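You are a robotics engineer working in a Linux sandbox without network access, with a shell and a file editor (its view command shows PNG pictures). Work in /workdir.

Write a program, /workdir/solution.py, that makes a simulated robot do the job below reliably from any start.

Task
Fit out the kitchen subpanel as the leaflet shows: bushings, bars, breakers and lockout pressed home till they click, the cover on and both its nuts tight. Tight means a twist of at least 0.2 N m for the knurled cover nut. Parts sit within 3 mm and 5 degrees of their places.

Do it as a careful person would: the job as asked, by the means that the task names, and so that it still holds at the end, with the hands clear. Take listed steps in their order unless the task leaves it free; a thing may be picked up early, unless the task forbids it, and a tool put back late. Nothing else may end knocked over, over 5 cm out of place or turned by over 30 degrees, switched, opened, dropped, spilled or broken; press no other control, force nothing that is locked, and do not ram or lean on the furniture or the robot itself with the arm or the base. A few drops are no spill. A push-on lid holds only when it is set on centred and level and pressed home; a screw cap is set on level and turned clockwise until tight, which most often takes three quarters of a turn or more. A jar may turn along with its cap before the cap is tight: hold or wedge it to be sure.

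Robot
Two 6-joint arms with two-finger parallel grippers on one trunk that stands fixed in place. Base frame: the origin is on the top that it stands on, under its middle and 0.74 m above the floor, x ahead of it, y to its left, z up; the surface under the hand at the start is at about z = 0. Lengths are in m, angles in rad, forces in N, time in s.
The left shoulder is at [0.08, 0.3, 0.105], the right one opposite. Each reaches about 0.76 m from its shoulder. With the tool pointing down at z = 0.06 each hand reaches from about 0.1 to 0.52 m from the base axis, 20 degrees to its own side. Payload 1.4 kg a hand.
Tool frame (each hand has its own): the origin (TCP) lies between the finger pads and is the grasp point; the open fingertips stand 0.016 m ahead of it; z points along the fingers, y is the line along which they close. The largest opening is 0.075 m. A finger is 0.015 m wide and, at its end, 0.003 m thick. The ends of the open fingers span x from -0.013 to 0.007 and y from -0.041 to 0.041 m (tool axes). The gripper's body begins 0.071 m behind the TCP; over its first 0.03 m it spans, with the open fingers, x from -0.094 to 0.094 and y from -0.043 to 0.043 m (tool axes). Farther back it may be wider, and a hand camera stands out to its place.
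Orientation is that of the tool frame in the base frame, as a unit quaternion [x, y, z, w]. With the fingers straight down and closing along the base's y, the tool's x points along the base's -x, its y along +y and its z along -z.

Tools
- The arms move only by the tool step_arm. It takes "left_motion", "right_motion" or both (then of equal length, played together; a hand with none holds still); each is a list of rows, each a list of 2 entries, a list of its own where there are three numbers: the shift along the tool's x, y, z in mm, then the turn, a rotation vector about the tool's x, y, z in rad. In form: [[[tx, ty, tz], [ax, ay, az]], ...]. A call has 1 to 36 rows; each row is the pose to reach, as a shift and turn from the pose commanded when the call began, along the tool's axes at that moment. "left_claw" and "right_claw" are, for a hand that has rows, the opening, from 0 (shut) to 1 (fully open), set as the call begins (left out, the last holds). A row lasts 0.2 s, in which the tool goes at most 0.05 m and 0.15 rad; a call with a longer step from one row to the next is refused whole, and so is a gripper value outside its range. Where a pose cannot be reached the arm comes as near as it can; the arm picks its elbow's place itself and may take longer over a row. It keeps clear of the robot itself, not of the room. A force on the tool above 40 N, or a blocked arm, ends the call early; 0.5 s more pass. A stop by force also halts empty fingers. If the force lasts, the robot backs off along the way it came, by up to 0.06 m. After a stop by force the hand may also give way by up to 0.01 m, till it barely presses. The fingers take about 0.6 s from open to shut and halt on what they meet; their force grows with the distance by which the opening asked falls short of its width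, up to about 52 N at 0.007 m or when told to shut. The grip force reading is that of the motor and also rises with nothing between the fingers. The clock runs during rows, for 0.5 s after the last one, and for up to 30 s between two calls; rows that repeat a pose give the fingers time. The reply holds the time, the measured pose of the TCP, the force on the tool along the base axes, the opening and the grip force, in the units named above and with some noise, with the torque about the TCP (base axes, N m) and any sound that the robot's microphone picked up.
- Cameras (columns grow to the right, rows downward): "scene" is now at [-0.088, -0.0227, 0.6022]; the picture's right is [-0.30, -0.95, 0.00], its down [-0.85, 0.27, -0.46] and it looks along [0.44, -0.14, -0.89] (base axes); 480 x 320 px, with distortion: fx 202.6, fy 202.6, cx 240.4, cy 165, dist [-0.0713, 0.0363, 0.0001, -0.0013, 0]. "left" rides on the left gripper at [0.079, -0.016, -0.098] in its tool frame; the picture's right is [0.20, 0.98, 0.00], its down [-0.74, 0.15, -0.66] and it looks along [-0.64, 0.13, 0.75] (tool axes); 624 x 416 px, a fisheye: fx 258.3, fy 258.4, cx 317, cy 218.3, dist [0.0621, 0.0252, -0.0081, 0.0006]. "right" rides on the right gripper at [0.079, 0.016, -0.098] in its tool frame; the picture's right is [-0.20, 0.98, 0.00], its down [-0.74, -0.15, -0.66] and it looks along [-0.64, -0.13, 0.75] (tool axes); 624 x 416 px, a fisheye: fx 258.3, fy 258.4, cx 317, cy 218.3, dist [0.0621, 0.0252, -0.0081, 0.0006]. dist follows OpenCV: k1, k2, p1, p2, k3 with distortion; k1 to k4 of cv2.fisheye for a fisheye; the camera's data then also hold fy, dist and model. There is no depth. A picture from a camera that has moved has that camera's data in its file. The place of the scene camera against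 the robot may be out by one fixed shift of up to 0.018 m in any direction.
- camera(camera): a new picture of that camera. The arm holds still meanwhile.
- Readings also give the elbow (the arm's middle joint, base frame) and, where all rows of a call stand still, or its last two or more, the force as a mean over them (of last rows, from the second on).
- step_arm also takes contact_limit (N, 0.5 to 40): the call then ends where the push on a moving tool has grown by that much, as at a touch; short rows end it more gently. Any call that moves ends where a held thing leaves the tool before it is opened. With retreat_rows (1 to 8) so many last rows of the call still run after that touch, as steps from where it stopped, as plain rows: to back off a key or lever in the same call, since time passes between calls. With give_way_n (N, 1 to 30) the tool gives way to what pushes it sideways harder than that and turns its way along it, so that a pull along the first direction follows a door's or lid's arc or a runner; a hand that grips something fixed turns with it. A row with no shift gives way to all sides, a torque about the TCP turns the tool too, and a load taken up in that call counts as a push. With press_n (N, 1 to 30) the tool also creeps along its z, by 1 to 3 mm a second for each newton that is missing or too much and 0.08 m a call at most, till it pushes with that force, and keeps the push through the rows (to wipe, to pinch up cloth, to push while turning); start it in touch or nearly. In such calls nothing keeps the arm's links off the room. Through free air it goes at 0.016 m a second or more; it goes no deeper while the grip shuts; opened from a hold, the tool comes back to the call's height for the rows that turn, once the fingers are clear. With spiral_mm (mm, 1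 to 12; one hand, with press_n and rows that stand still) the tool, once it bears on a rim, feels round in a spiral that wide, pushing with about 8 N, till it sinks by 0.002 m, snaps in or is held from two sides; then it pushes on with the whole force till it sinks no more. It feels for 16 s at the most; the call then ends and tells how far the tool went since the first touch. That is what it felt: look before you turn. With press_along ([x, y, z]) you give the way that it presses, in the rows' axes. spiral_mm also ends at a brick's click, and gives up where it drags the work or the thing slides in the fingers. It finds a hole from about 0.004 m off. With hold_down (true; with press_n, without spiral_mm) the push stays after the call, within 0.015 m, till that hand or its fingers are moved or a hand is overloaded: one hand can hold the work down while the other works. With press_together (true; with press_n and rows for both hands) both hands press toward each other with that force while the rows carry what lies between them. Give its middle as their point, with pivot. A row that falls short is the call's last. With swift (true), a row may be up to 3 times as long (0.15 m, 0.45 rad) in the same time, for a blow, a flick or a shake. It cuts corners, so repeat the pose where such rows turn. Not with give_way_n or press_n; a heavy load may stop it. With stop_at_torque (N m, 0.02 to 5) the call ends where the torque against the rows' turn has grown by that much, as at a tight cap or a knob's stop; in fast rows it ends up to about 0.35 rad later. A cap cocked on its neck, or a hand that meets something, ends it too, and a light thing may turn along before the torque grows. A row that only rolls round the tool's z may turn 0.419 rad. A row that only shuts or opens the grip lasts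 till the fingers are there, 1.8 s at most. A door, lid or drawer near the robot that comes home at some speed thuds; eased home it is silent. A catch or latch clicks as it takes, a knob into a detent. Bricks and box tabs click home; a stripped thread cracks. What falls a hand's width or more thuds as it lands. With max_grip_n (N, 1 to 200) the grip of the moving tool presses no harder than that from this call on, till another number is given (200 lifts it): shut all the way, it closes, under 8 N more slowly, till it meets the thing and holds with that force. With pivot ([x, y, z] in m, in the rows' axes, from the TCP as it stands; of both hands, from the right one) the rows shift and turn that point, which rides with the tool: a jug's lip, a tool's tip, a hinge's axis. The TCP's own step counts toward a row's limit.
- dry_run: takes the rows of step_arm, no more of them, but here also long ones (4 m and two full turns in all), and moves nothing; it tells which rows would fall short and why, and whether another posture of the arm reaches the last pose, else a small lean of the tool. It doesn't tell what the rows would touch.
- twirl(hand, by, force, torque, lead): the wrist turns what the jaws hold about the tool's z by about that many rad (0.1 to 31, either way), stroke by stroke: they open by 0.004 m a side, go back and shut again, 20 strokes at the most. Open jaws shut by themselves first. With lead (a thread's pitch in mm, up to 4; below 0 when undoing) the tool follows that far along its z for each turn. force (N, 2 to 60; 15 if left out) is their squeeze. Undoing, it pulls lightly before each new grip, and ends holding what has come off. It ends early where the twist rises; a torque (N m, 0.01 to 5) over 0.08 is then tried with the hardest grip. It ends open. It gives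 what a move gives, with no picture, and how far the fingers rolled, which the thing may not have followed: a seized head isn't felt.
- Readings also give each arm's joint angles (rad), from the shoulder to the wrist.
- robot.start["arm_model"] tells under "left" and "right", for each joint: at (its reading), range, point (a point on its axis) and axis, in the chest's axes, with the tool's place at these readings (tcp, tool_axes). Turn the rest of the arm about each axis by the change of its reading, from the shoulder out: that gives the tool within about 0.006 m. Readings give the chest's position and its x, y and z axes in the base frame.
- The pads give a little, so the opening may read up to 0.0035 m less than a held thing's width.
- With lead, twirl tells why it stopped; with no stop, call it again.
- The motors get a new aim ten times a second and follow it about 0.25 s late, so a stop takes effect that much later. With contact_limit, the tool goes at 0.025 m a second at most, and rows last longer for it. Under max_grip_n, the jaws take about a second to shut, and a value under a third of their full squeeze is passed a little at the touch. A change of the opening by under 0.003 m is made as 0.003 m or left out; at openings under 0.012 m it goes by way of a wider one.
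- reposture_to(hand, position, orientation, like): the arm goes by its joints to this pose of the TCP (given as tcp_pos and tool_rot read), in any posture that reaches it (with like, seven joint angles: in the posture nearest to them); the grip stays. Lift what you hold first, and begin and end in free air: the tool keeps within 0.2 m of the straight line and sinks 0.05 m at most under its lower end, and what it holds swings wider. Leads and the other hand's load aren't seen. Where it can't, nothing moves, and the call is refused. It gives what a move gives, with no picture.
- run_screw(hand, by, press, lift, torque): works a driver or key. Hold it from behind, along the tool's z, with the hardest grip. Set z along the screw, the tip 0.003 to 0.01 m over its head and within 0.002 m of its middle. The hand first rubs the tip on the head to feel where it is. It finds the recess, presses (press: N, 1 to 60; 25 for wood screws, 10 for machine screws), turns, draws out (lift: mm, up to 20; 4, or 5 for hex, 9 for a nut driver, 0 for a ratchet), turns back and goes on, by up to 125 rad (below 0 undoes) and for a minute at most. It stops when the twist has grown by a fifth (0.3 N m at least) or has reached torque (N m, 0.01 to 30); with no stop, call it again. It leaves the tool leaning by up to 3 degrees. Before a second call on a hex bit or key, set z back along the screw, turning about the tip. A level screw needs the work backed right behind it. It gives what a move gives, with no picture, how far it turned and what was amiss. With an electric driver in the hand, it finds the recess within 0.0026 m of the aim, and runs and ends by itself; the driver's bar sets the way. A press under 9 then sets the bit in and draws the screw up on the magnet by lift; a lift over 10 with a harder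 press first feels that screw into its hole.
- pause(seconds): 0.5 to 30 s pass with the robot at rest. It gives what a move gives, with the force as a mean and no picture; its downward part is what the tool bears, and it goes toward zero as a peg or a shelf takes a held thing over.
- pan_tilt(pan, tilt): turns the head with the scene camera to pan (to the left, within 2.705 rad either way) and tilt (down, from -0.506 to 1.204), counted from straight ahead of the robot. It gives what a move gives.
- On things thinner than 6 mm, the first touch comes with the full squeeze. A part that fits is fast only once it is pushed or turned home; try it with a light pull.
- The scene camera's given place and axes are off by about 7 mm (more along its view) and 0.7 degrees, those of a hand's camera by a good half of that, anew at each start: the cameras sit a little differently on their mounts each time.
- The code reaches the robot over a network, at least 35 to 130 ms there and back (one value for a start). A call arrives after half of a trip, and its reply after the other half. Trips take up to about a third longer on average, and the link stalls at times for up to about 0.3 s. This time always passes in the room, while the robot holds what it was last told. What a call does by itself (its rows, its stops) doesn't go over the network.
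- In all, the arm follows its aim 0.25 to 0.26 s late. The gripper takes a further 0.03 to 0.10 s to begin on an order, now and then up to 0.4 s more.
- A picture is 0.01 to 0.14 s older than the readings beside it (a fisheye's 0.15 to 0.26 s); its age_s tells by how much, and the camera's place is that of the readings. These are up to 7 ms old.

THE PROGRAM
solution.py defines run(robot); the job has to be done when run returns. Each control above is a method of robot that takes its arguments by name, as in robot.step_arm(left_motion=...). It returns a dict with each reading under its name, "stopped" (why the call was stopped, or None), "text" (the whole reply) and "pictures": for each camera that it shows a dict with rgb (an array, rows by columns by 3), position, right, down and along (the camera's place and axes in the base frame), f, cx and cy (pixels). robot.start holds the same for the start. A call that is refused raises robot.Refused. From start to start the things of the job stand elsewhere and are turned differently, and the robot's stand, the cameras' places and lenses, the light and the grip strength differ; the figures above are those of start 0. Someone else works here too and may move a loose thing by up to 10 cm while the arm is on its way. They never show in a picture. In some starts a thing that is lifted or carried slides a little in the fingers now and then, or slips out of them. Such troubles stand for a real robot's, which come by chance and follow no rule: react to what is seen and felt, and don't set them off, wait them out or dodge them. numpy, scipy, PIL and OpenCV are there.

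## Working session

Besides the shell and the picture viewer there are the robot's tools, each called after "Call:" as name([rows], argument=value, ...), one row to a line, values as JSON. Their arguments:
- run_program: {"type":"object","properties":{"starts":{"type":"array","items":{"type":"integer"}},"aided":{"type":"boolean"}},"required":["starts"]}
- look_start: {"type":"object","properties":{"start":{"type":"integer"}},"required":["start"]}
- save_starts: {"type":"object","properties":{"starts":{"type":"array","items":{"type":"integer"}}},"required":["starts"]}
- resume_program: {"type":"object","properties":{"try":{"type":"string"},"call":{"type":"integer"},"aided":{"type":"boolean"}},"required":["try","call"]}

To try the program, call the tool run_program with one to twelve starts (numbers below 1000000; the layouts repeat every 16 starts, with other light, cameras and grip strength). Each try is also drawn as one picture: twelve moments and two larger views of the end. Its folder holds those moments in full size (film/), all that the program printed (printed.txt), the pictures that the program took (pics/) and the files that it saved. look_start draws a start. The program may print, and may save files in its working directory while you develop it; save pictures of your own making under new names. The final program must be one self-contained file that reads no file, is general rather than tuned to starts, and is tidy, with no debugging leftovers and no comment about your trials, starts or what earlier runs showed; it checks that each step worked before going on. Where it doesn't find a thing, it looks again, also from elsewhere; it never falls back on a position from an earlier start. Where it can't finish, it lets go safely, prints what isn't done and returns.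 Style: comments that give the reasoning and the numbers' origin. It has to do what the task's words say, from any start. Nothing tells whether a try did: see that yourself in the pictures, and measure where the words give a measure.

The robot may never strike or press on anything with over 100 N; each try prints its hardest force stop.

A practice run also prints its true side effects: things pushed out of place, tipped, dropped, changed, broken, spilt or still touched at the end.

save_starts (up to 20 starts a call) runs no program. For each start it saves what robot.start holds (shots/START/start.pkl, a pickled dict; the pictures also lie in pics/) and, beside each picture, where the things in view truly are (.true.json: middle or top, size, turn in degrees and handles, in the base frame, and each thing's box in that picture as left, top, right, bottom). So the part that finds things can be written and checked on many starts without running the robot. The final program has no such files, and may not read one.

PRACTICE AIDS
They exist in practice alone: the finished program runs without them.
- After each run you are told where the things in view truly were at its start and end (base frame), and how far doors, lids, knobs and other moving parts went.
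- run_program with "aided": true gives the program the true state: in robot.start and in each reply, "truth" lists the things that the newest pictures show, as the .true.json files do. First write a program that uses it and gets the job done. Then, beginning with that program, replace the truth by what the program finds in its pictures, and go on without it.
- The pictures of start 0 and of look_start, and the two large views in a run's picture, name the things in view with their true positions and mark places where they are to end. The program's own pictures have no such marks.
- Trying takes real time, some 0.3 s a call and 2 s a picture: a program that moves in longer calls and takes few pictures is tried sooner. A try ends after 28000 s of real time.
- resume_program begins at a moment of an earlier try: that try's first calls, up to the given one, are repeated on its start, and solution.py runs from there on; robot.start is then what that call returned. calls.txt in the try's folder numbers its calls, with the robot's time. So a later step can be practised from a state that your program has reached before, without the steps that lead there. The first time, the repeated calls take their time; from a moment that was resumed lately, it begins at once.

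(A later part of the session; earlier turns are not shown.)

```bash
cd /workdir && cat src/g_grasp.py src/g_tipped.py src/h_world.py
```

```text
# ----------------------------------------------------------------------------
# The job, and how each part can be held.
# ----------------------------------------------------------------------------

# A part's place in the box, and the heights above it at which the hand stops to look and correct:
# the last is 4 to 5 mm over the first thing that the part can touch.
Step = namedtuple("Step", "kind seat stops")


def step(kind, x, y, z, *stops):
    return Step(kind, flat(x * MM, y * MM, 0, z * MM), [stop * MM for stop in stops])


# The leaflet's pictures 2 to 9, in their order.  Breakers go from left to right, screws to the front.
STEPS = [step("bushing", x, y, FLOOR - 10.5, 16) for x, y in HOLES]
STEPS += [step(kind, x, y, 17, 14) for kind, (x, y) in HOLDERS.items()]
STEPS += [step("main", RAIL_X, 3 * PITCH, RAIL_FLOOR, 50, 16)]
STEPS += [step(kind, RAIL_X, (1.5 - k) * PITCH, RAIL_FLOOR, 62, 16)
          for k, kind in enumerate(("yellow", "blue", "white", "yellow", "yellow", "blue"))]
STEPS += [step("cover", 0, 0, RIM, 34, 18)]
STEPS += [step("nut", x, y, RIM + 3, 16) for x, y in STUDS]
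STEPS += [step("lockout", RAIL_X - 10, 3 * PITCH, RAIL_FLOOR + 56, 17)]

# Where along the part's x the pads bear and between which heights (mm), its width there, the ways
# the hand may face (degrees against the part), a cost that ranks the grips, how far each open finger
# stands off (mm), and whether the fingertips first come to rest on the part at the lower height.
Grip = namedtuple("Grip", "x low top width yaws cost play rests", defaults=(0.0, 8.0, False))
ACROSS_Y, ACROSS_X, ANY_WAY = (0, 180), (90, -90), range(-180, 180, 15)
# Seated breakers are 3 mm apart, too little for a finger, so they go in by the handle.  The tips then
# rest on the top, which carries the push.
NARROW_BREAKER = [Grip(-9, 56, 67, 11.4, ACROSS_Y, 0, 3.5, True), Grip(0, 44, 56, 46, ACROSS_X, 0.6), Grip(0, 44, 56, 24.8, ACROSS_Y, 0.6)]
BAR = [Grip(0, 14.3, 21.6, 10.4, ACROSS_X)]
# In a tight spot a round part is taken higher up with less play, and right by a wall with the pads' front half.
GRIPS = dict(bushing=[Grip(0, 13.5, 21.3, 29, ANY_WAY)] + [Grip(x, 15.5, 21.3, 29, ANY_WAY, 0.3 + x / 10, 4.0) for x in (0, 4)],
             nut=[Grip(0, 4, 13.7, 25, ANY_WAY)] + [Grip(x, 5, 13.7, 25, ANY_WAY, 0.3 + x / 10, 4.0) for x in (0, 4.5)],
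             neutral=BAR, ground=BAR, yellow=NARROW_BREAKER, blue=NARROW_BREAKER, white=NARROW_BREAKER,
             main=[Grip(0, 44, 56, 52.6, ACROSS_Y), Grip(-9, 56, 67, 39, ACROSS_Y, 0.2, 3.5, True), Grip(0, 44, 56, 46, ACROSS_X, 0.3)],
             cover=[Grip(-13.1, 10, 30, 13.2, ACROSS_X)],
             lockout=[Grip(0, 8, 20, 16, ACROSS_X), Grip(0, 8, 20, 46.8, ACROSS_Y, 0.2)])
# To press a part home from above, the fingertips stand on its top in the same way.
PRESSES = dict(bushing=Grip(0, 21.3, 23, 19, ANY_WAY), main=Grip(4, 56, 58, 30, (0,)), lockout=Grip(0, 20, 22, 22, ACROSS_Y),
               **dict.fromkeys(("neutral", "ground"), Grip(0, 21.6, 23.6, 30, ACROSS_Y)),
               **dict.fromkeys(("yellow", "blue", "white"), Grip(0, 56, 58, 17, ACROSS_Y)))
LOW_PARTS = ("bushing", "nut", "lockout") + BARS
PAD = FELT_SKIN[0][FELT_SKIN[0][:, 1] == 0]
RELEASE = 3.0  # mm from each finger to the part after letting go

# hold: the tool in the part's axes once it is gripped; reach: the same while the part still stands.
Grasp = namedtuple("Grasp", "grip hold reach cost")


def grasp_of(grip, yaw, lean, side):
    """Leaning about the line of closing lasts till the part is set down.  Leaning sideways
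    lasts only till the pads shut and turn the part square to them."""
    R = hand_down(0, (lean, 0))
    pad = PAD @ R.T
    pad[:, 2] += grip.low * MM - pad[:, 2].min()
    bearing = pad[pad[:, 2] <= grip.top * MM].mean(0)
    tool = pose((-bearing[0], 0, grip.low * MM - (PAD @ R.T)[:, 2].min()), R)
    middle = pose(UP * bearing[2])
    tipped = raised(middle @ pose(R=rot((side, 0, 0))) @ inv(middle), 0.4 * abs(side) * grip.width * MM)
    along = pose((grip.x * MM, 0, 0))
    facing = flat(0, 0, yaw) @ along if grip.yaws is ANY_WAY else along @ flat(0, 0, yaw)
    return Grasp(grip, facing @ tool, facing @ tipped @ tool, grip.cost + abs(lean) + 3 * abs(side))


GRASPS = {kind: sorted((grasp_of(grip, yaw * DEG, lean, side) for grip in grips for yaw in grip.yaws
                        for lean in (0, 0.1, 0.2, 0.3, 0.4, 0.5, 0.6, 0.7, 0.78, -0.1, -0.2, -0.3, -0.4, -0.5)
                        for side in ((0,) if grip.yaws is ANY_WAY or grip.rests else (0, 0.1, -0.1, 0.2, -0.2, 0.3, -0.3))),
                       key=lambda grasp: grasp.cost) for kind, grips in GRIPS.items()}


def opening_for(grip, play):
    return min((grip.width + 2 * play) * MM, FULL_OPENING)


def blocked(arm, T, point, things):
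    """Whether something stands between a point and the camera of a hand at T."""
    sight = np.linspace(point, apply(T, arm.calibration.camera()[:3, 3]), 24)[3:]
    return clearance(np.c_[sight, np.full(len(sight), 4 * MM)], things, MM) < 0


def awkwardness(arm, T, opening, things, spare=0.0, margin=1.0):
    """A cost for having the hand at T and `spare` above it; infinite if it doesn't reach or fit.
    A plan keeps the full margins, so that there is a part of them left when it is carried out."""
    q = arm.solve(T)
    if min(arm.chain.slack(q), arm.slack(raised(T, spare))) < SLACK * max(margin, 0.55):
        return np.inf
    spheres = arm.spheres(q, arm.hand(opening))
    gap = min(clearance(spheres, things, 8 * MM), lowest(spheres[spheres[:, 3] > 0]))
    if 0 < gap < 8 * MM:  # the cover juts out, so there may be less room on the way down
        gap = min(clearance(spheres + (0, 0, h, 0), things, gap) for h in (0.015, 0.03))
    if q[1] > 1.3:  # the arm itself is in the way only with a steep upper arm; that room is less sure, and harmless to meet
        own = min(arm.chain.own_room(arm.solve(raised(T, h)), max(opening, WIDE)) for h in (0, 0.04, 0.075))
        gap = min(gap, 2.2 * MM + 0.35 * own)
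    if gap < 1.5 * MM * margin:
        return np.inf
    return 0.5 * (1 - gap / (8 * MM)) + 0.1 * abs(q[5]) + 0.4 * blocked(arm, T, apply(T, TIPS), things)


def same_places(kind, T):
    """The poses that a part may have at the place T."""
    period = MARKS[kind].period or 15
    return [T @ flat(0, 0, yaw * DEG) for yaw in range(0, 360, period)]


def best_place(arm, kind, hold, grip, places, things, spare, margin=1.0):
    """The handiest of the places for a part held that way: a cost and the place."""
    return min(((awkwardness(arm, T @ hold, opening_for(grip, RELEASE), things, spare, margin), T) for T in places),
               key=lambda option: option[0])


def ferrying(grasp):
    """Setting a part down and taking it again is as bad as a grasp that leans by this much."""
    return 0.8


def best_grasp(arm, part, others, then, under=np.inf):
    """The cheapest grasp of a part, or None.  `then` tells the cost of what is to follow it."""
    best = None
    for grasp in pinches(arm, part.kind, tuple(part.T[2, :3].round(2))) if part.tipped else GRASPS[part.kind]:
        if grasp.cost > under:
            break
        T = part.T @ grasp.reach
        cost = grasp.cost + awkwardness(arm, T, opening_for(grasp.grip, grasp.grip.play), others, 6 * MM)
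        cost += sum(max(0, 0.8 - norm(twist_to(T, tried)[3:]) * 1.3) for tried in part.shunned)
        if cost < under and (cost := cost + then(grasp) + blocked(arm, raised(T, 20 * MM), part.middle, others)) < under:
            best, under = grasp._replace(cost=cost), cost
    return best


# ----------------------------------------------------------------------------
# A part that has slipped out may have fallen over.  It is then pinched with the hand
# leaning one way, and set down with the hand leaning the other.
# ----------------------------------------------------------------------------

def pinch_faces(axis, x, y, z):
    """Two faces of a block that lie square to an axis: the axis, their distance, and points midway between them."""
    solid = block(None, x, y, z)
    size = solid.hi - solid.lo
    spans = [[0] if k == axis else np.linspace(-1, 1, 3 if size[k] < 30 * MM else 5) * (size[k] / 2 - 2.5 * MM) for k in range(3)]
    return np.eye(3)[axis], size[axis] / MM, np.unique((solid.lo + solid.hi) / 2 + list(itertools.product(*spans)), axis=0)


def breaker_faces(half):
    return [pinch_faces(0, 23, half, (46, 56)), pinch_faces(1, 32, half, (20, 56)), pinch_faces(2, (-4, 23), half, (0, 56))]


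# A round part lies with its x up, so its y is the diameter to take.
FACES = dict(bushing=[pinch_faces(1, 2.5, 15, (10.5, 21.3)), pinch_faces(1, 2.5, 9.7, (-1, 8))],
             nut=[pinch_faces(1, 2.5, 12.5, (0, 13.7)), pinch_faces(2, 10, 2.5, (0, 13.7))],
             lockout=[pinch_faces(axis, 8, 23.4, (0, 20)) for axis in range(3)],
             main=breaker_faces(26.3), cover=[pinch_faces(0, (-19.7, -6.5), 2.5, (12, 30))],
             **dict.fromkeys(BARS, [pinch_faces(2, 7, 36, (0, 21.6)), pinch_faces(0, 7, 36, (0, 12.3))]),
             **dict.fromkeys(("yellow", "blue", "white"), breaker_faces(12.4)))
PAD_FACE = np.array([(x, 0, z) for x in np.arange(-20, 7, 2) for z in np.arange(-5, 15, 2) if x > z - 20]) * MM
# How far a part may still be tilted (rad) when it is let go: under half of what would tip it back.
SETTLES = dict(dict.fromkeys(SHAPES, 0.18), nut=0.54, bushing=0.27, lockout=0.27)

# A part's pose over the origin as it is let go, the one that it then falls into, and what that leaves to do.
Release = namedtuple("Release", "cost T rest")


def releases(kind):
    for up, turns in RESTS[kind]:
        rest = laid(kind, turn_onto(up, UP))
        yield Release(2 * turns, rest, rest)
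        for tilt, axis in itertools.product(np.arange(0.09, SETTLES[kind] + 0.01, 0.09), np.vstack([np.eye(3)[:2], -np.eye(3)[:2]])):
            yield Release(2 * turns + 1.5 * tilt, laid(kind, rot(tilt * axis) @ rest[:3, :3]), rest)
    # A bar on its side can only be pinched from top to foot, as it is longer than the fingers open.  It is
    # stood on one end, leaning like a ladder, and let down on its foot.
    for tilt in (0.7, 0.85, 1.0, 1.15, -0.7, -0.85, -1.0, -1.15) * (kind in BARS):
        yield Release(abs(tilt), laid(kind, rot((tilt, 0, 0))), np.eye(4))


RELEASES = {kind: sorted(releases(kind), key=lambda release: release.cost) for kind in RESTS}


def clears_bench(hand, T):
    """Whether a hand at T is off the bench: its fingertips by 1.5 mm, and what is less sure by 6 mm."""
    return (apply(T, hand[:, :3])[:, 2] - hand[:, 3] > np.where(hand[:, 2] > 0, 1.5 * MM, 6 * MM)).all()


def releases_for(arm, kind, hold, grip):
    """The ways to set down a part that is held like that, the best first."""
    hand = arm.hand(opening_for(grip, 6))
    return (release for release in RELEASES[kind] if (kind in BARS or abs(release.T[2] @ hold[:, 1]) < 0.15)
            and clears_bench(hand, release.T @ hold))


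@functools.lru_cache(None)
def pinches(arm, kind, up):
    """The grasps of a part that lies with this direction of its own pointing up, the cheapest first."""
    lying, found = laid(kind, turn_onto(up, UP)), []
    height = apply(lying, SHAPES[kind].points)[:, 2].max()
    for (axis, width, points), sign in itertools.product(FACES[kind], (1, -1)):
        if abs(axis @ lying[2, :3]) > 0.7:
            continue
        grip, down = Grip(0, 0, height / MM, width, (), 0, 6.0), unit(axis * (axis @ lying[2, :3]) - lying[2, :3])
        hand, fingers = arm.hand(opening_for(grip, grip.play)), np.vstack(finger_points(opening_for(grip, 1)))
        for lean, point in itertools.product(np.arange(-8, 7) * 0.1, points):
            R = np.c_[np.cross(sign * axis, down), sign * axis, down] @ rot((0, lean, 0))
            hold = pose(point - R @ (1 * MM, 0, 11 * MM), R)
            if not clears_bench(hand, lying @ hold):
                continue
            sweep = np.vstack([apply(hold, fingers) + h * lying[2, :3] for h in (0, 0.012, 0.03)])
            bearing = min((SHAPES[kind].distance(apply(hold, PAD_FACE + (0, side * width * MM / 2, 0))) < 0.5 * MM).sum() for side in (-1, 1))
            release = bearing >= 8 and SHAPES[kind].distance(sweep).min() > 0.5 * MM and next(releases_for(arm, kind, hold, grip), None)
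            if release:
                cost = release.cost + 0.6 * abs(lean) + 0.3 * np.arccos(np.clip(-(release.T @ hold)[2, 2], -1, 1)) \
                    + 4 / bearing + 4 * norm(point - SHAPES[kind].middle)
                low = apply(lying @ hold, PAD)[:, 2].min()
                found += [Grasp(grip._replace(low=low / MM), hold, spin @ hold, cost)
                          for spin in same_places(kind, np.eye(4)) if norm(apply(spin, up) - up) < 0.05]
    return sorted(found, key=lambda grasp: grasp.cost)


# ----------------------------------------------------------------------------
# What is known about the bench.
# ----------------------------------------------------------------------------

NEAR = 0.42  # beyond this distance from a hand's camera a part is too few pixels to trust


def upright(T):
    return flat(T[0, 3], T[1, 3], yaw_of(T), T[2, 3])


def settled(kind, T):
    """A part's fitted pose, levelled if it is within 8 degrees of one of its ways to lie."""
    if not MARKS[kind].period and abs(T[2, 2]) < 0.99:
        T = T @ flat(0, 0, math.atan2(T[2, 1], T[2, 0]))
    T, up = max(((S, up) for S in same_places(kind, T) for up, _ in RESTS[kind]), key=lambda pair: round(pair[0][2, :3] @ pair[1], 6))
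    middle = pose(SHAPES[kind].middle)
    return T @ middle @ pose(R=turn_onto(up, T[2, :3])) @ inv(middle) if T[2, :3] @ up > 0.99 else T


class World:
    def __init__(self, arms):
        self.robot_parts = [Thing("mast", np.eye(4))] + [Thing("pedestal", pose(arm.chain.base)) for arm in arms]
        self.box = self.leaflet = None
        self.fitted, self.loose = [], []  # the steps done, and the parts that stand about
        self.upset = False                # something has gone wrong, so parts may have fallen

    def fixed(self):
        return [thing for thing in (self.box, self.leaflet) if thing] + self.robot_parts

    def things(self, but=None):
        return self.fixed() + [part for part in self.loose if part is not but]

    def of_kind(self, kind):
        return [part for part in self.loose if part.kind == kind]

    def in_box(self, part):
        return (np.abs(apply(inv(self.box.T), part.middle)[:2]) < (0.1, 0.135)).all()

    def add_to_box(self, done):
        """From now on the part counts as a piece of the box."""
        self.fitted.append(done)
        solids = [s._replace(lo=s.lo + step.seat[:3, 3], hi=s.hi + step.seat[:3, 3])
                  for step in self.fitted for s in SHAPES[step.kind].solids]
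        self.box = Thing("box", self.box.T, Shape(box_solids() + solids, 4 * MM))

    def missing(self, held=()):
        """The kinds of which fewer are known than the job still needs."""
        kinds = [step.kind for step in STEPS if not any(step is done for done in self.fitted)]
        # The gaudy kinds first: once known, they can't be taken for pale or dark ones.
        order = ("yellow", "blue", "bushing", "lockout", "ground", "cover", "white", "main", "neutral", "nut")
        return [kind for kind in order if len(self.of_kind(kind)) + held.count(kind) < kinds.count(kind)]

    def first_sight_of_box(self, view, turns):
        """The best fit of the box in a view whose camera may be centimetres and degrees off."""
        finder, best = Finder(view), Fit(None, None, 0.0, 0)
        guesses = [g for patch in finder.patches("box", [], 3) for g in finder.poses_at("box", patch, [], turns)]
        mark = pose(np.array(MARKS["box"].middle) * MM)
        for _, T in sorted(guesses, key=lambda guess: -guess[0])[:3]:
            if not view.lens.fisheye:
                fits = [view.fit(Thing("box", T), [], spread_of(15, 2, 0.7, 5), (4, 3, 2, 2))]
            else:
                starts = [T @ mark @ pose(R=rot(np.array(tilt) * DEG)) @ inv(mark)
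                          for tilt in ((0, 0, 0), (4, 0, 0), (-4, 0, 0), (0, 4, 0), (0, -4, 0))]
                fits = (view.fit(Thing("box", S), [], spread_of(20, 15, 5, 5), (16, 16, 12, 8, 5, 3, 2, 2)) for S in starts)
            for fit in fits:
                if fit.count > 150 and fit.share > best.share:
                    best = fit
                if best.share > 0.62:
                    return best
        return best if best.share > 0.5 else None

    def see_box(self, arm, view, held=()):
        """Where the box seems to be in this view, which also goes into the arm's calibration."""
        for reaches in ((8, 5, 3, 2, 2), (20, 14, 10, 6, 4, 2, 2)):
            fit = view.fit(self.box, self.things()[1:] + list(held), spread_of(6, 6, 1.5, 1.5), reaches)
            dev_print("    box", round(fit.share, 2), fit.count, (twist_to(self.box.T, fit.T) * TW).round(1))  #DEV
            if fit.share > 0.5 and fit.count > 80:
                arm.calibration.note_box(arm.q, view, fit)
                return fit.T
        return None

    @staticmethod
    def note(part, finder, others):
        finder.face(part, others)
        part.T, part.seen_in = settled(part.kind, part.T), finder.view

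    def update(self, view, held=()):
        """Refits the loose parts in view, forgets those that are gone and seeks those not known."""
        finder, eye, held = Finder(view), view.place[:3, 3], list(held)
        if self.leaflet:
            fit = view.fit(self.leaflet, self.things()[:1] + self.loose, spread_of(8, 2, 0.3, 2), (8, 5, 3, 2))
            if fit.share > 0.5 and fit.count > 30 and norm(self.leaflet.middle - eye) < NEAR:
                self.leaflet.T = upright(fit.T)
        for part in sorted(self.loose, key=lambda part: norm(part.middle - eye)):
            distance, others = norm(part.middle - eye), self.things(part) + held
            if distance > NEAR or len(view.outline(part, others)[0]) < FEW + 4:
                continue
            surety, fit = finder.refind(part, others)
            dev_print("    see", part.kind, round(surety, 2), round(fit.share, 2), fit.count, round(distance, 2), (twist_to(part.T, fit.T) * TW).round(1)) if surety < 0.08 else 0  #DEV
            if surety > 0:
                part.T = fit.T
                self.note(part, finder, others)
            if surety < -0.12 and fit.share < 0.55 or part.kind in BARS and overlap(part, self.of_kind("cover")):
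                self.loose.remove(part)  # the cover's white strip can pass for a bar
        for kind in self.missing([thing.kind for thing in held]):
            for part in finder.search(kind, self.things() + held, NEAR, self.upset):
                if kind in self.missing([thing.kind for thing in held]):
                    self.note(part, finder, self.things() + held)
                    part.unsure = self.upset
                    self.loose.append(part)
                    dev_print("    new", kind, part.T[:3, 3].round(3), round(yaw_of(part.T) / DEG), "up", part.T[2, :3].round(2), round(part.foot / MM, 1))  #DEV
```

```bash
cd /workdir && cat src/c_vision2.py src/b_shapes.py
```

```text
# ----------------------------------------------------------------------------
# Finding: patches of a thing's colour give places to try; there its whole
# colouring is matched for a rough pose, which the edge fit then has to confirm.
# ----------------------------------------------------------------------------

BENCH = np.array([(0.0, -0.78), (0.75, 0.48)])  # the bench top ahead of the robot: least and greatest x, y

# For each kind: the colour that gives it away, that patch's middle and width (mm), the angle after
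# which it looks the same (degrees), and how far its middle may be from where the patch seems to be.
Mark = namedtuple("Mark", "colour middle width period span")
MARKS = dict(box=Mark("green", (-30, -52, 22), 30, 360, 30), cover=Mark("label", (-68, 0, 3), 30, 360, 24),
             bushing=Mark("orange", (0, 0, 16), 26, 0, 9), nut=Mark("brass", (0, 0, 9), 22, 0, 9),
             neutral=Mark("white", (0, 0, 10), 14, 180, 33), ground=Mark("green", (0, 0, 8), 14, 180, 33),
             lockout=Mark("red", (0, 0, 14), 20, 180, 21), main=Mark("black", (0, 0, 40), 50, 360, 30),
             yellow=Mark("yellow", (0, 0, 51), 24, 360, 21), blue=Mark("blue", (0, 0, 51), 24, 360, 21),
             white=Mark("white", (0, 0, 40), 28, 360, 30))
BREAKERS, BARS = ("main", "yellow", "blue", "white"), ("neutral", "ground")
LEANING = (0.5, 0.8, 1.1, -0.5, -0.8, -1.1)
FEW = 28  # fewer edge points than this can't tell whether a thing is there


def grid(xs, ys):
    return np.stack(np.meshgrid(xs, ys, indexing="ij"), -1).reshape(-1, 2)


def on_bench(xy):
    return ((xy >= BENCH[0]) & (xy <= BENCH[1])).all(-1)


def overlap(thing, others):
    """Whether the thing's core, at its middle's height or just above the bench, lies where another thing already is."""
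    core = apply(thing.T, thing.shape.middle + np.outer((-0.6, -0.3, 0, 0.3, 0.6), thing.shape.half * (1, 1, 0)))
    return any(other.distance(np.vstack([core, core * (1, 1, 0) + UP * max(other.foot + MM, thing.foot + 4 * MM * (thing.foot > 9 * MM))])).min()
               < (15 if other.kind == "leaflet" else 2) * MM for other in others)


class Finder:
    """Looks for things in one view."""

    def __init__(self, view):
        self.view, self.maps = view, {}
        # Brightness and colour cast differ from picture to picture; the bench's wood is the standard.
        rgb = cv2.GaussianBlur(view.rgb, (0, 0), 0.7)
        spots = np.c_[grid(*np.linspace(*BENCH, 90).T), np.zeros(90 * 90)]
        u, v = view.pixel(spots[view.shows(spots)]).round().astype(int).T
        wood = rgb[v, u][np.linalg.norm((tint(rgb[v, u]) - tint(COLOURS["wood"]))[:, 1:], axis=1) < 0.22]
        self.tint = tint(rgb * (np.divide(COLOURS["wood"], np.median(wood, axis=0)) if len(wood) > 50 else 1))

    def likeness(self, colour):
        """From 0 to 1 for each pixel: how well it passes for that material, lit or in shade.
        Saturation changes with the light far more than hue does."""
        if colour not in self.maps:
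            level, a, b = tint(COLOURS[colour])
            strength = math.hypot(a, b)
            light, x, y = np.moveaxis(self.tint, -1, 0)
            darkest = level - (0.3 if colour in ("white", "paper") else 0.6)  # darker white would be grey
            off = ((light - np.clip(light, darkest, level + 0.3)) / 0.12) ** 2 \
                + (((a * x + b * y) / strength - strength) / (0.05 + 0.19 * strength)) ** 2 \
                + ((a * y - b * x) / strength / (0.05 + 0.06 * strength)) ** 2
            self.maps[colour] = np.float32(1 / (1 + (off / 3) ** 2))
        return self.maps[colour]

    def evidence(self, colour, X):
        """For each point: up to 1 where it shows in that colour, down to -1 where bare wood shows, 0 if hidden."""
        if ("evidence", colour) not in self.maps:
            own = self.likeness(colour)
            wood = self.likeness("wood")
            self.maps["evidence", colour] = (own - 0.3 * (1 - own) - 0.7 * wood * (1 - own)) * self.view.free
        uv = self.view.pixel(X).astype(np.float32)
        return cv2.remap(self.maps["evidence", colour], uv, None, cv2.INTER_LINEAR, borderValue=0)

    def patches(self, kind, others, most=6, within=np.inf, on_others=False):
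        """Middles of the clearest patches of the kind's colour that none of the other things explains."""
        mark, cell = MARKS[kind], 4 * MM
        xs, ys = (np.arange(a, b, cell) for a, b in BENCH.T)
        X = np.c_[grid(xs, ys), np.full(len(xs) * len(ys), mark.middle[2] * MM)]
        level = np.zeros(len(X), np.float32)
        eye = self.view.place[:3, 3]
        behind = eye + (X - eye) * eye[2] / (eye[2] - X[0, 2])  # beyond the bench there is wall, as pale as a part
        seen = np.flatnonzero(self.view.shows(X) & on_bench(behind[:, :2]) & (np.linalg.norm(X - eye, axis=1) < within))
        uv = self.view.pixel(X[seen])
        u, v = uv.round().astype(int).T
        level[seen] = self.likeness(mark.colour)[v, u] * (1 - 0.7 * self.likeness("wood")[v, u])
        coloured = level[seen] > 0.15
        if coloured.any():
            explained = self.view.trace(others, uv[coloured]).thing >= 0
            if on_others:  # only what has about the same colour explains a patch, give or take some pixels
                explained = np.any([np.linalg.norm((self.view.trace(others, uv[coloured] + d).tint - tint(COLOURS[mark.colour])) * (0.4, 1, 1), axis=1) < 0.4
                                    for d in grid((-4, 0, 4), (-4, 0, 4))], axis=0) & explained
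            level[seen[coloured]] *= ~explained
        level = cv2.GaussianBlur(level.reshape(len(xs), len(ys)), (0, 0), 0.35 * mark.width * MM / cell).ravel()
        found = []
        while len(found) < most and level.max() > 0.17:
            found.append(X[level.argmax()])
            level[np.linalg.norm(X - found[-1], axis=1) < (mark.span + mark.width / 2) * MM] = 0
        return found

    def pattern(self, thing, others):
        """Points on the thing's visible skin and just outside its outline, in its own axes, by colour."""
        view, eye = self.view, self.view.place[:3, 3]
        uv = view.pixel(apply(thing.T, thing.shape.points))
        cell = max(1.0, np.sqrt(np.ptp(uv, axis=0).prod() / (3000 if thing.shape.radius > 0.1 else 350)))
        us, vs = (np.arange(a - 2.5 * cell, b + 2.5 * cell, cell) for a, b in zip(uv.min(0), uv.max(0)))
        uv = grid(us, vs)
        hits, clear = view.trace([thing] + others, uv), view.trace([thing], uv).thing < 0
        skin = hits.thing == 0
        ring = clear & (hits.thing < 0) & (cv2.dilate(np.uint8(skin).reshape(len(us), -1), np.ones((5, 5))).ravel() > 0)
        depth = np.where(skin, hits.depth, norm(thing.middle - eye))
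        P = apply(inv(thing.T), eye + view.rays(uv) * depth[:, None])
        colours = np.array([s.colour for s in thing.shape.solids])[hits.solid * skin]
        return {c: P[skin & (colours == c)] for c in set(colours[skin])}, P[ring]

    def match(self, thing, others, shifts):
        """How well the thing's colouring fits at each level shift of its pose, from -1 to 1."""
        (skin, ring), key = self.pattern(thing, others), MARKS[thing.kind].colour
        if not skin:
            return np.full(len(shifts), -1.0)
        total, weights = 0, 0
        for colour, P in skin.items():  # a small patch of its own colour tells more than its size
            weight = np.sqrt(len(P)) * (2 if colour == key else 1)
            total += weight * self.evidence(colour, apply(thing.T, P[::1 + len(P) // 150]) + shifts[:, None]).mean(1)
            weights += weight
        if len(ring) == 0:
            return total / weights
        spill = self.evidence(key, apply(thing.T, ring[::1 + len(ring) // 150]) + shifts[:, None])
        return total / weights - np.maximum(spill, 0).mean(1)

    def poses_at(self, kind, patch, others, turns=None, rest=np.eye(4)):
        """The likeliest poses, each with its match, of a thing that lies like `rest` with its mark in line with that patch."""
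        mark, eye = MARKS[kind], self.view.place[:3, 3]
        spot, period = apply(rest, np.array(mark.middle) * MM), mark.period if abs(rest[2, 2]) > 0.99 else 360
        patch = eye + (patch - eye) * (spot[2] - eye[2]) / (patch[2] - eye[2])
        steps = np.linspace(-1, 1, 11) * mark.span * MM
        shifts = np.c_[grid(steps, steps), np.zeros(len(steps) ** 2)]
        found = []
        for yaw in np.arange(-period / 2, period / 2 + 1e-3 * (not period), 12) * DEG if turns is None else turns:
            T = flat(*(patch - rot(UP * yaw) @ spot)[:2], yaw) @ rest
            scores = self.match(Thing(kind, T), others, shifts)
            found.append((scores.max(), yaw, shifted(T, shifts[scores.argmax()])))
        best = []
        for score, yaw, T in sorted(found, key=lambda f: -f[0]):
            if all(abs(wrap(yaw - other, (period or 360) * DEG)) > 20 * DEG for _, other, _ in best):
                best.append((score, yaw, T))
        return [(score, T) for score, _, T in best[:3] if score > best[0][0] - 0.15]

    def any_poses_at(self, kind, patch, others):
        """The same for a part that may lie in any way, on whatever is under it.  A breaker may lean on its neighbour."""
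        hit = self.view.trace(others, self.view.pixel(patch[None]))
        ground = max(0, self.view.place[2, 3] + hit.depth[0] * unit(patch - self.view.place[:3, 3])[2])
        ups = [up for up, _ in RESTS[kind]] + [(0, math.sin(a), math.cos(a)) for a in LEANING if kind in BREAKERS]
        found = [self.poses_at(kind, patch, others, rest=raised(laid(kind, turn_onto(up, UP)), ground)) for up in ups]
        best = max(poses[0][0] for poses in found)
        return [(score, T) for poses in found for score, T in poses[:2] if score > best - 0.2]

    def confirm(self, kind, T, others):
        """Fits the edges from a rough pose.  Returns a mark out of 1 for edges and colouring, and the fit."""
        thing = Thing(kind, T)
        spread = spread_of(6, 3, 8 if thing.tipped or thing.foot > 12 * MM else 1, 10)
        fit = self.view.fit(thing, others, spread_for(T, spread), (7, 5, 3, 2, 2))
        match = self.match(Thing(kind, fit.T), others, np.zeros((1, 3)))[0] if fit.count >= FEW else 0.0
        return (2 * fit.share + match) / 3 * np.clip(match / 0.25, 0, 1), fit

    def best_of(self, kind, poses, others):
        return max((self.confirm(kind, T, others) for T in poses), key=lambda tried: tried[0], default=(0.0, None))

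    def face(self, thing, others):
        """A breaker's ends differ only by its handle and screw, so the evidence of views is added up."""
        if thing.kind in BREAKERS and thing.facing < 0.25:
            (mark, fit), (turned, other) = (self.confirm(thing.kind, thing.T @ flat(0, 0, a), others) for a in (0, np.pi))
            thing.facing += (mark - turned) * min(1.0, fit.count / 200) ** 2
            if thing.facing < 0:
                thing.T, thing.facing = other.T, -thing.facing

    def refind(self, thing, others):
        """Whether a known thing is there (above 0) or gone (below 0), and its fit.  From one posture to the next it
        seems to move some mm.  In shade its colours may fail to match, so many good edges will do alone."""
        def surety(tried):
            mark, fit = tried
            return max(min(mark - 0.42, fit.share - 0.45), (fit.share - 0.72) if fit.count >= 45 else -1)

        kind, best = thing.kind, self.confirm(thing.kind, thing.T, others)
        patch = apply(thing.T, np.array(MARKS[kind].middle) * MM)
        if surety(best) < 0.2:
            turns = np.array([-12, 0, 12] if MARKS[kind].period or thing.tipped else [0]) * DEG
            poses = self.poses_at(kind, patch, others, turns, raised(thing.T, -thing.foot * (thing.foot < 9 * MM)))
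            best = max([best] + [self.confirm(kind, T, others) for _, T in poses], key=surety)
        if thing.unsure:
            other = self.best_of(kind, [T for _, T in self.any_poses_at(kind, patch, others)], others)
            best = other if other[0] > best[0] + 0.02 and surety(other) > 0 else best
        return surety(best), best[1]

    def search(self, kind, others, within, upset):
        """The things of that kind that show, apart from the other things, the best first.
        After an upset they needn't stand upright, nor on the bench."""
        found = []
        for patch in self.patches(kind, others, within=within, on_others=upset):
            around = others + [thing for _, thing in found]
            poses = (self.any_poses_at if upset else self.poses_at)(kind, patch, around)
            mark, fit = self.best_of(kind, [T for match, T in poses if match > 0.05], around)
            if mark > 0.56 and fit.count >= 45 and not overlap(Thing(kind, fit.T), around):
                found.append((mark, Thing(kind, fit.T)))
        return [thing for _, thing in sorted(found, key=lambda f: -f[0])]

    def leaflet(self, box):
        """The leaflet stands behind the box: its pale lower margin, with wood before and beside it."""
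        slant = SHAPES["leaflet"].lean
        edge = [(0, y, z) for y in np.linspace(-0.2, 0.2, 30) for z in (0.003, 0.009)]
        sides = [(0, y, z) for y in (-0.207, -0.2, 0.2, 0.207) for z in np.linspace(0.01, 0.25, 14)]
        around = [(x, y, 0) for y in np.linspace(-0.22, 0.22, 30) for x in (-0.006, -0.018)]
        around += [(0, y, z) for y in (-0.23, -0.217, 0.217, 0.23) for z in np.linspace(0.0, 0.1, 12)]
        places = apply(box.T, np.c_[grid(np.arange(0.11, 0.31, 0.005), np.arange(-0.2, 0.12, 0.006)), np.zeros(40 * 54)])
        hidden = copy.copy(self.view)
        hidden.free = self.view.free.copy()
        hidden.hide(apply(box.T, box.shape.points), 1)
        paper = (self.likeness("paper") * (self.tint[..., 0] > tint(COLOURS["wood"])[0]) - self.likeness("wood")) * hidden.free
        best = (-np.inf, None)
        for yaw in yaw_of(box.T) + np.arange(-25, 26, 2.5) * DEG:
            inner, outer = (cv2.remap(paper, self.view.pixel(np.array(P) @ slant @ rot(UP * yaw).T + places[:, None])
                                      .astype(np.float32), None, cv2.INTER_LINEAR).mean(1) for P in (edge + sides, around))
            k = (inner - outer).argmax()
            best = max(best, (inner[k] - outer[k], flat(*places[k, :2], yaw)), key=lambda b: b[0])
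        return best


# ----------------------------------------------------------------------------
# The things as blocks and upright discs.  Sizes are in mm, measured from many
# hand-camera pictures of the parts.  Each thing's origin is the middle of its
# foot, and its axes are those of the box once it is fitted: x to the back,
# y to the left.
# ----------------------------------------------------------------------------

# How the hand cameras show an upward face of each material (sRGB).
COLOURS = dict(wood=(135, 115, 88), grey=(70, 68, 63), rim=(116, 111, 101), lid=(135, 132, 124), black=(44, 41, 38),
               white=(163, 154, 140), steel=(115, 110, 100), mirror=(115, 110, 100), hole=(23, 19, 13), copper=(103, 56, 32),
               green=(44, 96, 50), yellow=(170, 132, 27), blue=(49, 74, 128), orange=(170, 82, 37),
               bore=(53, 23, 10), red=(161, 51, 43), brass=(126, 87, 30), paper=(191, 181, 164),
               card=(107, 100, 87), label=(205, 173, 40))
# The light comes from above: upright faces are this much darker, in logs, but for those that the bench lights up.
SHADE, LIT_SIDES = 0.4, dict(white=0.12, green=0.12, rim=0.0)


def tint(rgb):
    """Log brightness and two log colour ratios; a shadow changes only the first."""
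    r, g, b = np.moveaxis(np.log(np.asarray(rgb, np.float32) + 12), -1, 0)
    return np.stack([(r + g + b) / 3, 1.5 * (r - g), 1.2 * ((r + g) / 2 - b)], -1)


Solid = namedtuple("Solid", "round colour lo hi sharp")  # sharp: its edges show well enough to fit


def block(colour, x, y, z, sharp=True):
    """x, y and z are ranges; one number h stands for -h to h."""
    lo, hi = np.array([sorted(r) if np.ndim(r) else (-r, r) for r in (x, y, z)], float).T * MM
    return Solid(False, colour, lo, hi, sharp)


def disc(colour, x, y, r, z, sharp=True):
    return block(colour, (x - r, x + r), (y - r, y + r), z, sharp)._replace(round=True)


def frame(colour, x, y, wall, z, sharp=True):
    """Four walls inside the ranges x and y."""
    return [block(colour, (x[0], x[0] + wall), y, z, sharp), block(colour, (x[1] - wall, x[1]), y, z, sharp),
            block(colour, x, (y[0], y[0] + wall), z, sharp), block(colour, x, (y[1] - wall, y[1]), z, sharp)]


class Shape:
    """Solids, with points along their edges to look for in a picture.
    With `slant`, the whole leans back by that much x for each z."""

    def __init__(self, solids, spacing=2.5 * MM, slant=0.0):
        self.solids = solids
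        self.lean, self.unlean = (np.eye(3) + np.outer(UP, (s, 0, 0)) for s in (slant, -slant))
        self.round, self.shiny = np.array([s.round for s in solids]), np.array([s.colour == "mirror" for s in solids])
        self.lo, self.hi = np.array([s.lo for s in solids]), np.array([s.hi for s in solids])
        self.tint = tint([COLOURS[s.colour] for s in solids])
        self.shade = np.outer([LIT_SIDES.get(s.colour, SHADE) for s in solids], (1, 0, 0))
        lo, hi = (self.lo @ self.lean).min(0), (self.hi @ self.lean).max(0)
        self.middle, self.half, self.radius = (lo + hi) / 2, (hi - lo) / 2, norm(hi - lo) / 2
        # Points along one straight edge err alike, so each of a long edge's counts less.
        rows = [(P, D, np.full(len(P), k), np.full(len(P), 0.6 if s.round else min(1, 2 / len(P) ** 0.5)), faces)
                for k, s in enumerate(solids) for P, D, faces in self._edges_of(s, spacing)]
        P, D, K, weight, faces = (np.concatenate(column) for column in zip(*rows))
        sharp = np.array([s.sharp for s in solids])[K]
        self.points = P @ self.lean
        self.fixed_edges = (self.points[sharp], unit(D @ self.lean)[sharp], K[sharp], weight[sharp])
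        self.faces = faces[sharp] @ self.unlean.T

    @staticmethod
    def _edges_of(s, spacing):
        """Each edge's points, directions, and the normals of the two faces that meet in it."""
        size, middle = s.hi - s.lo, (s.lo + s.hi) / 2
        printed = size[2] < 0.5 * MM
        if s.round:
            a = np.linspace(0, 2 * np.pi, max(16, int(4 * size[0] / spacing)), endpoint=False)
            out, along = np.c_[np.cos(a), np.sin(a), 0 * a], np.c_[-np.sin(a), np.cos(a), 0 * a]
            for end in (1,) if printed else (-1, 1):
                yield middle + (out + end * UP) * size / 2, along, np.stack([out, 0 * out + end * UP], 1)
            return
        for axis in range(3):
            length, along = size[axis] - 2 * MM, np.eye(3)[axis]  # corners are blurred: keep 1 mm from them
            n = int(length / spacing * (1.7 if length < 13 * MM else 1))
            for signs in itertools.product((-1, 1), (1,) if printed else (-1, 1)) if n > 0 else ():
                corner, steps = np.insert(signs, axis, 0), ((np.arange(n) + 0.5) / n - 0.5) * length
                yield (middle + corner * size / 2 + np.outer(steps, along), np.tile(along, (n, 1)),
                       np.tile(np.delete(np.diag(corner), axis, 0), (n, 1, 1)))

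    def edges(self, eye):
        """Points, their directions, solids and weights on the edges that face the eye, the discs' outlines included."""
        front = np.einsum("nfk,nk->nf", self.faces, eye - self.fixed_edges[0]).max(1) > 0
        parts = [[column[front] for column in self.fixed_edges]]
        for k, s in enumerate(self.solids):
            if s.round and s.sharp and s.hi[2] - s.lo[2] > 4 * MM:
                middle, r = (s.lo + s.hi)[:2] / 2, (s.hi[0] - s.lo[0]) / 2
                v = eye[:2] - middle
                z = s.lo[2] + (s.hi[2] - s.lo[2]) * np.array([0.2, 0.4, 0.6, 0.8])
                for a in np.arctan2(v[1], v[0]) + np.array([-1, 1]) * np.arccos(r / max(r, norm(v))):
                    xy = middle + r * np.array([np.cos(a), np.sin(a)])
                    parts.append((np.c_[np.tile(xy, (4, 1)), z], np.tile(UP, (4, 1)), np.full(4, k), np.ones(4)))
        return [np.concatenate(column) for column in zip(*parts)]

    def cast(self, eye, rays):
        """Where rays first hit: the distance, the solid and the axis of the face."""
        eye, rays = eye @ self.unlean, rays @ self.unlean + 1e-12
        best, solid, face = np.full(len(rays), np.inf), np.zeros(len(rays), int), np.zeros(len(rays), int)
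        per = np.ascontiguousarray(1 / rays.T)
        level = (rays[:, :2] ** 2).sum(1)
        for k, s in enumerate(self.solids):
            a, b = (s.lo - eye)[:, None] * per, (s.hi - eye)[:, None] * per
            near, far = np.minimum(a, b), np.maximum(a, b)
            if s.round:
                c, r = ((s.lo + s.hi) / 2 - eye)[:2], (s.hi[0] - s.lo[0]) / 2
                ahead = rays[:, :2] @ c
                square = ahead ** 2 - level * (c @ c - r * r)
                root = np.sqrt(np.maximum(square, 0))
                near[:2], far[:2] = np.where(square > 0, (ahead - root) / level, np.inf), (ahead + root) / level
            t = near.max(0)
            hit = (t < far.min(0)) & (t > 0) & (t < best)
            best[hit], solid[hit], face[hit] = t[hit], k, near[:, hit].argmax(0)
        return best, solid, face

    def distance(self, points):
        """From each point to the nearest solid; below zero inside one."""
        out = np.abs((points @ self.unlean)[:, None] - (self.lo + self.hi) / 2)
        over = out - (self.hi - self.lo) / 2
        if self.round.any():
            rim = np.hypot(out[:, self.round, 0], out[:, self.round, 1]) - (self.hi - self.lo)[self.round, 0] / 2
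            over[:, self.round, 0], over[:, self.round, 1] = rim, -1.0
        over[..., 0] /= norm(self.lean[2])
        return (np.linalg.norm(np.maximum(over, 0), axis=2) + np.minimum(over.max(2), 0)).min(1)


FLOOR, RIM, STUD_TOP = 16.0, 62.0, 76.0
HOLES = [(-68.0, y) for y in (90.0, 30.0, -30.0, -90.0)]
HOLDERS = dict(neutral=(-30.0, 52.0), ground=(-30.0, -52.0))
STUDS = [(-30.0, 119.0), (-30.0, -119.0)]
RAIL_X, RAIL_FLOOR, PITCH = 45.0, 19.5, 28.0


def box_solids():
    solids = [block("grey", 98, 133, (14, FLOOR), sharp=False)] + frame("rim", (-100, 100), (-135, 135), 3, (13, RIM))
    solids += frame("grey", (-97, 97), (-132, 132), 0.05, (FLOOR, RIM - 0.05), sharp=False)  # the walls are dark inside
    solids += [block("wood", x, 159, (0, 12), sharp=False) for x in ((-46, -17), (57, 86))]
    solids += [disc("hole", x, y, 11.1, (FLOOR, FLOOR + 0.05)) for x, y in HOLES]
    for colour, (x, y) in zip(("white", "green"), HOLDERS.values()):
        solids += frame(colour, (x - 11.2, x + 11.2), (y - 44.2, y + 44.2), 4, (FLOOR, 25))
        solids += [block(colour, (x - 10, x + 10), (y - 43, y + 43), (FLOOR, 17), sharp=False)]
    for x, y in STUDS:
        solids += [disc("grey", x, y, 6.6, (FLOOR, RIM)), disc("white", x, y, 3, (RIM, STUD_TOP))]
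    solids += [block("black", (2, 88), 112, (FLOOR, RAIL_FLOOR), sharp=False),
               block("black", (2, 6), 116.5, (FLOOR, 31)), block("black", (84, 88), 116.5, (FLOOR, 31), sharp=False),
               block("copper", (47, 69.4), 106.4, (RAIL_FLOOR, RAIL_FLOOR + 0.3))]
    solids += [block("black", (3, 87), (k * PITCH - 1, k * PITCH + 1), (FLOOR, 27)) for k in (-4, -3, -2, -1, 0, 1, 2, 4)]
    return solids


def breaker_solids(body, top, half, handle, screws):
    return [block(body, 37.8, half, (0, 40)), block(top, 23, half, (40, 56)),
            block("black", (-14.1, -5.8), handle, (56, 67))] + [disc("steel", -30.5, y, 4.3, (40, 40.4)) for y in screws]


def bar_solids(colour):
    return [block(colour, 7, 40, (0, 12.3)), block("mirror", 5.2, 37.8, (12.3, 21.6))]


SHAPES = {kind: Shape(solids) for kind, solids in dict(
    bushing=[disc("orange", 0, 0, 9.7, (0, 10.5)), disc("orange", 0, 0, 15, (10.5, 21.3)),
             disc("bore", 0, 0, 7.7, (21.3, 21.35), sharp=False)],
    neutral=bar_solids("white"), ground=bar_solids("green"),
    main=breaker_solids("black", "black", 26.3, 19.5, (-14, 14)),
    yellow=breaker_solids("black", "yellow", 12.4, 5.7, (0,)),
    blue=breaker_solids("black", "blue", 12.4, 5.7, (0,)),
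    white=breaker_solids("white", "white", 12.4, 5.7, (0,)),
    cover=[block("lid", (-105, 20), 140, (0, 3)), block("lid", (69.4, 105), 140, (0, 3)),
           block("lid", (20, 69.4), (112.4, 140), (0, 3)), block("lid", (20, 69.4), (-140, -112.4), (0, 3)),
           block("black", (-19.7, -6.5), 34.3, (3, 30)), block("label", (-81.7, -53.9), 40, (3, 3.1)),
           block("white", (73.7, 83.2), 110, (3, 3.1))] + [disc("hole", x, y, 3.8, (3, 3.05)) for x, y in STUDS],
    nut=[disc("brass", 0, 0, 12.5, (0, 13.7)), disc("bore", 0, 0, 3.3, (13.7, 13.75))],
    lockout=[block("red", 8, 23.4, (0, 20))]).items()}
SHAPES["box"] = Shape(box_solids(), 4 * MM)
# The leaflet stands on a plate, its origin in the middle of its lower edge, with a prop behind it.
SHAPES["leaflet"] = Shape([block("paper", (0, 3), 210, (0, 259)), block("card", (3, 190), 210, (0, 2)),
                           block("card", (3, 90), 160, (2, 130), sharp=False)], 8 * MM, slant=0.52)
# The robot's own feet: the head's mast, and each arm's plate and pedestal.
SHAPES["mast"] = Shape([disc("grey", -30, 0, 55, (0, 600), sharp=False)])
SHAPES["pedestal"] = Shape([block("black", 32, 102, (0, 5), sharp=False), disc("black", 0, 0, 48, (0, 150), sharp=False)])
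# The room that a parked arm takes, from its base along its swing.
SHAPES["parked arm"] = Shape([block("black", (-60, 300), 65, (120, 480), sharp=False)])

# The ways in which a part can lie: the direction of its own that then points up, and how many times it has
# to be turned over from there.  A bushing on its side may also rest on its spigot, tilted by 27 degrees.
RESTS = dict(bushing=[((1, 0, 0), 1), ((0.89, 0, 0.45), 1), ((0, 0, -1), 2)], nut=[((1, 0, 0), 1)], cover=[],
             lockout=[((1, 0, 0), 1), ((0, 1, 0), 1), ((0, 0, -1), 2)],
             **dict.fromkeys(("neutral", "ground"), [((1, 0, 0), 1), ((0, 0, -1), 2)]),
             **dict.fromkeys(("main", "yellow", "blue", "white"), [(up, 1) for up in ((0, 1, 0), (0, -1, 0), (1, 0, 0), (-1, 0, 0))]))
RESTS = {kind: [((0, 0, 1), 0)] + rests for kind, rests in RESTS.items()}


def laid(kind, R):
    """The pose of a part that is turned like that and touches the bench, with its middle over the origin."""
    return pose(-(R @ SHAPES[kind].middle) * (1, 1, 0) - UP * (SHAPES[kind].points @ R[2]).min(), R)
```

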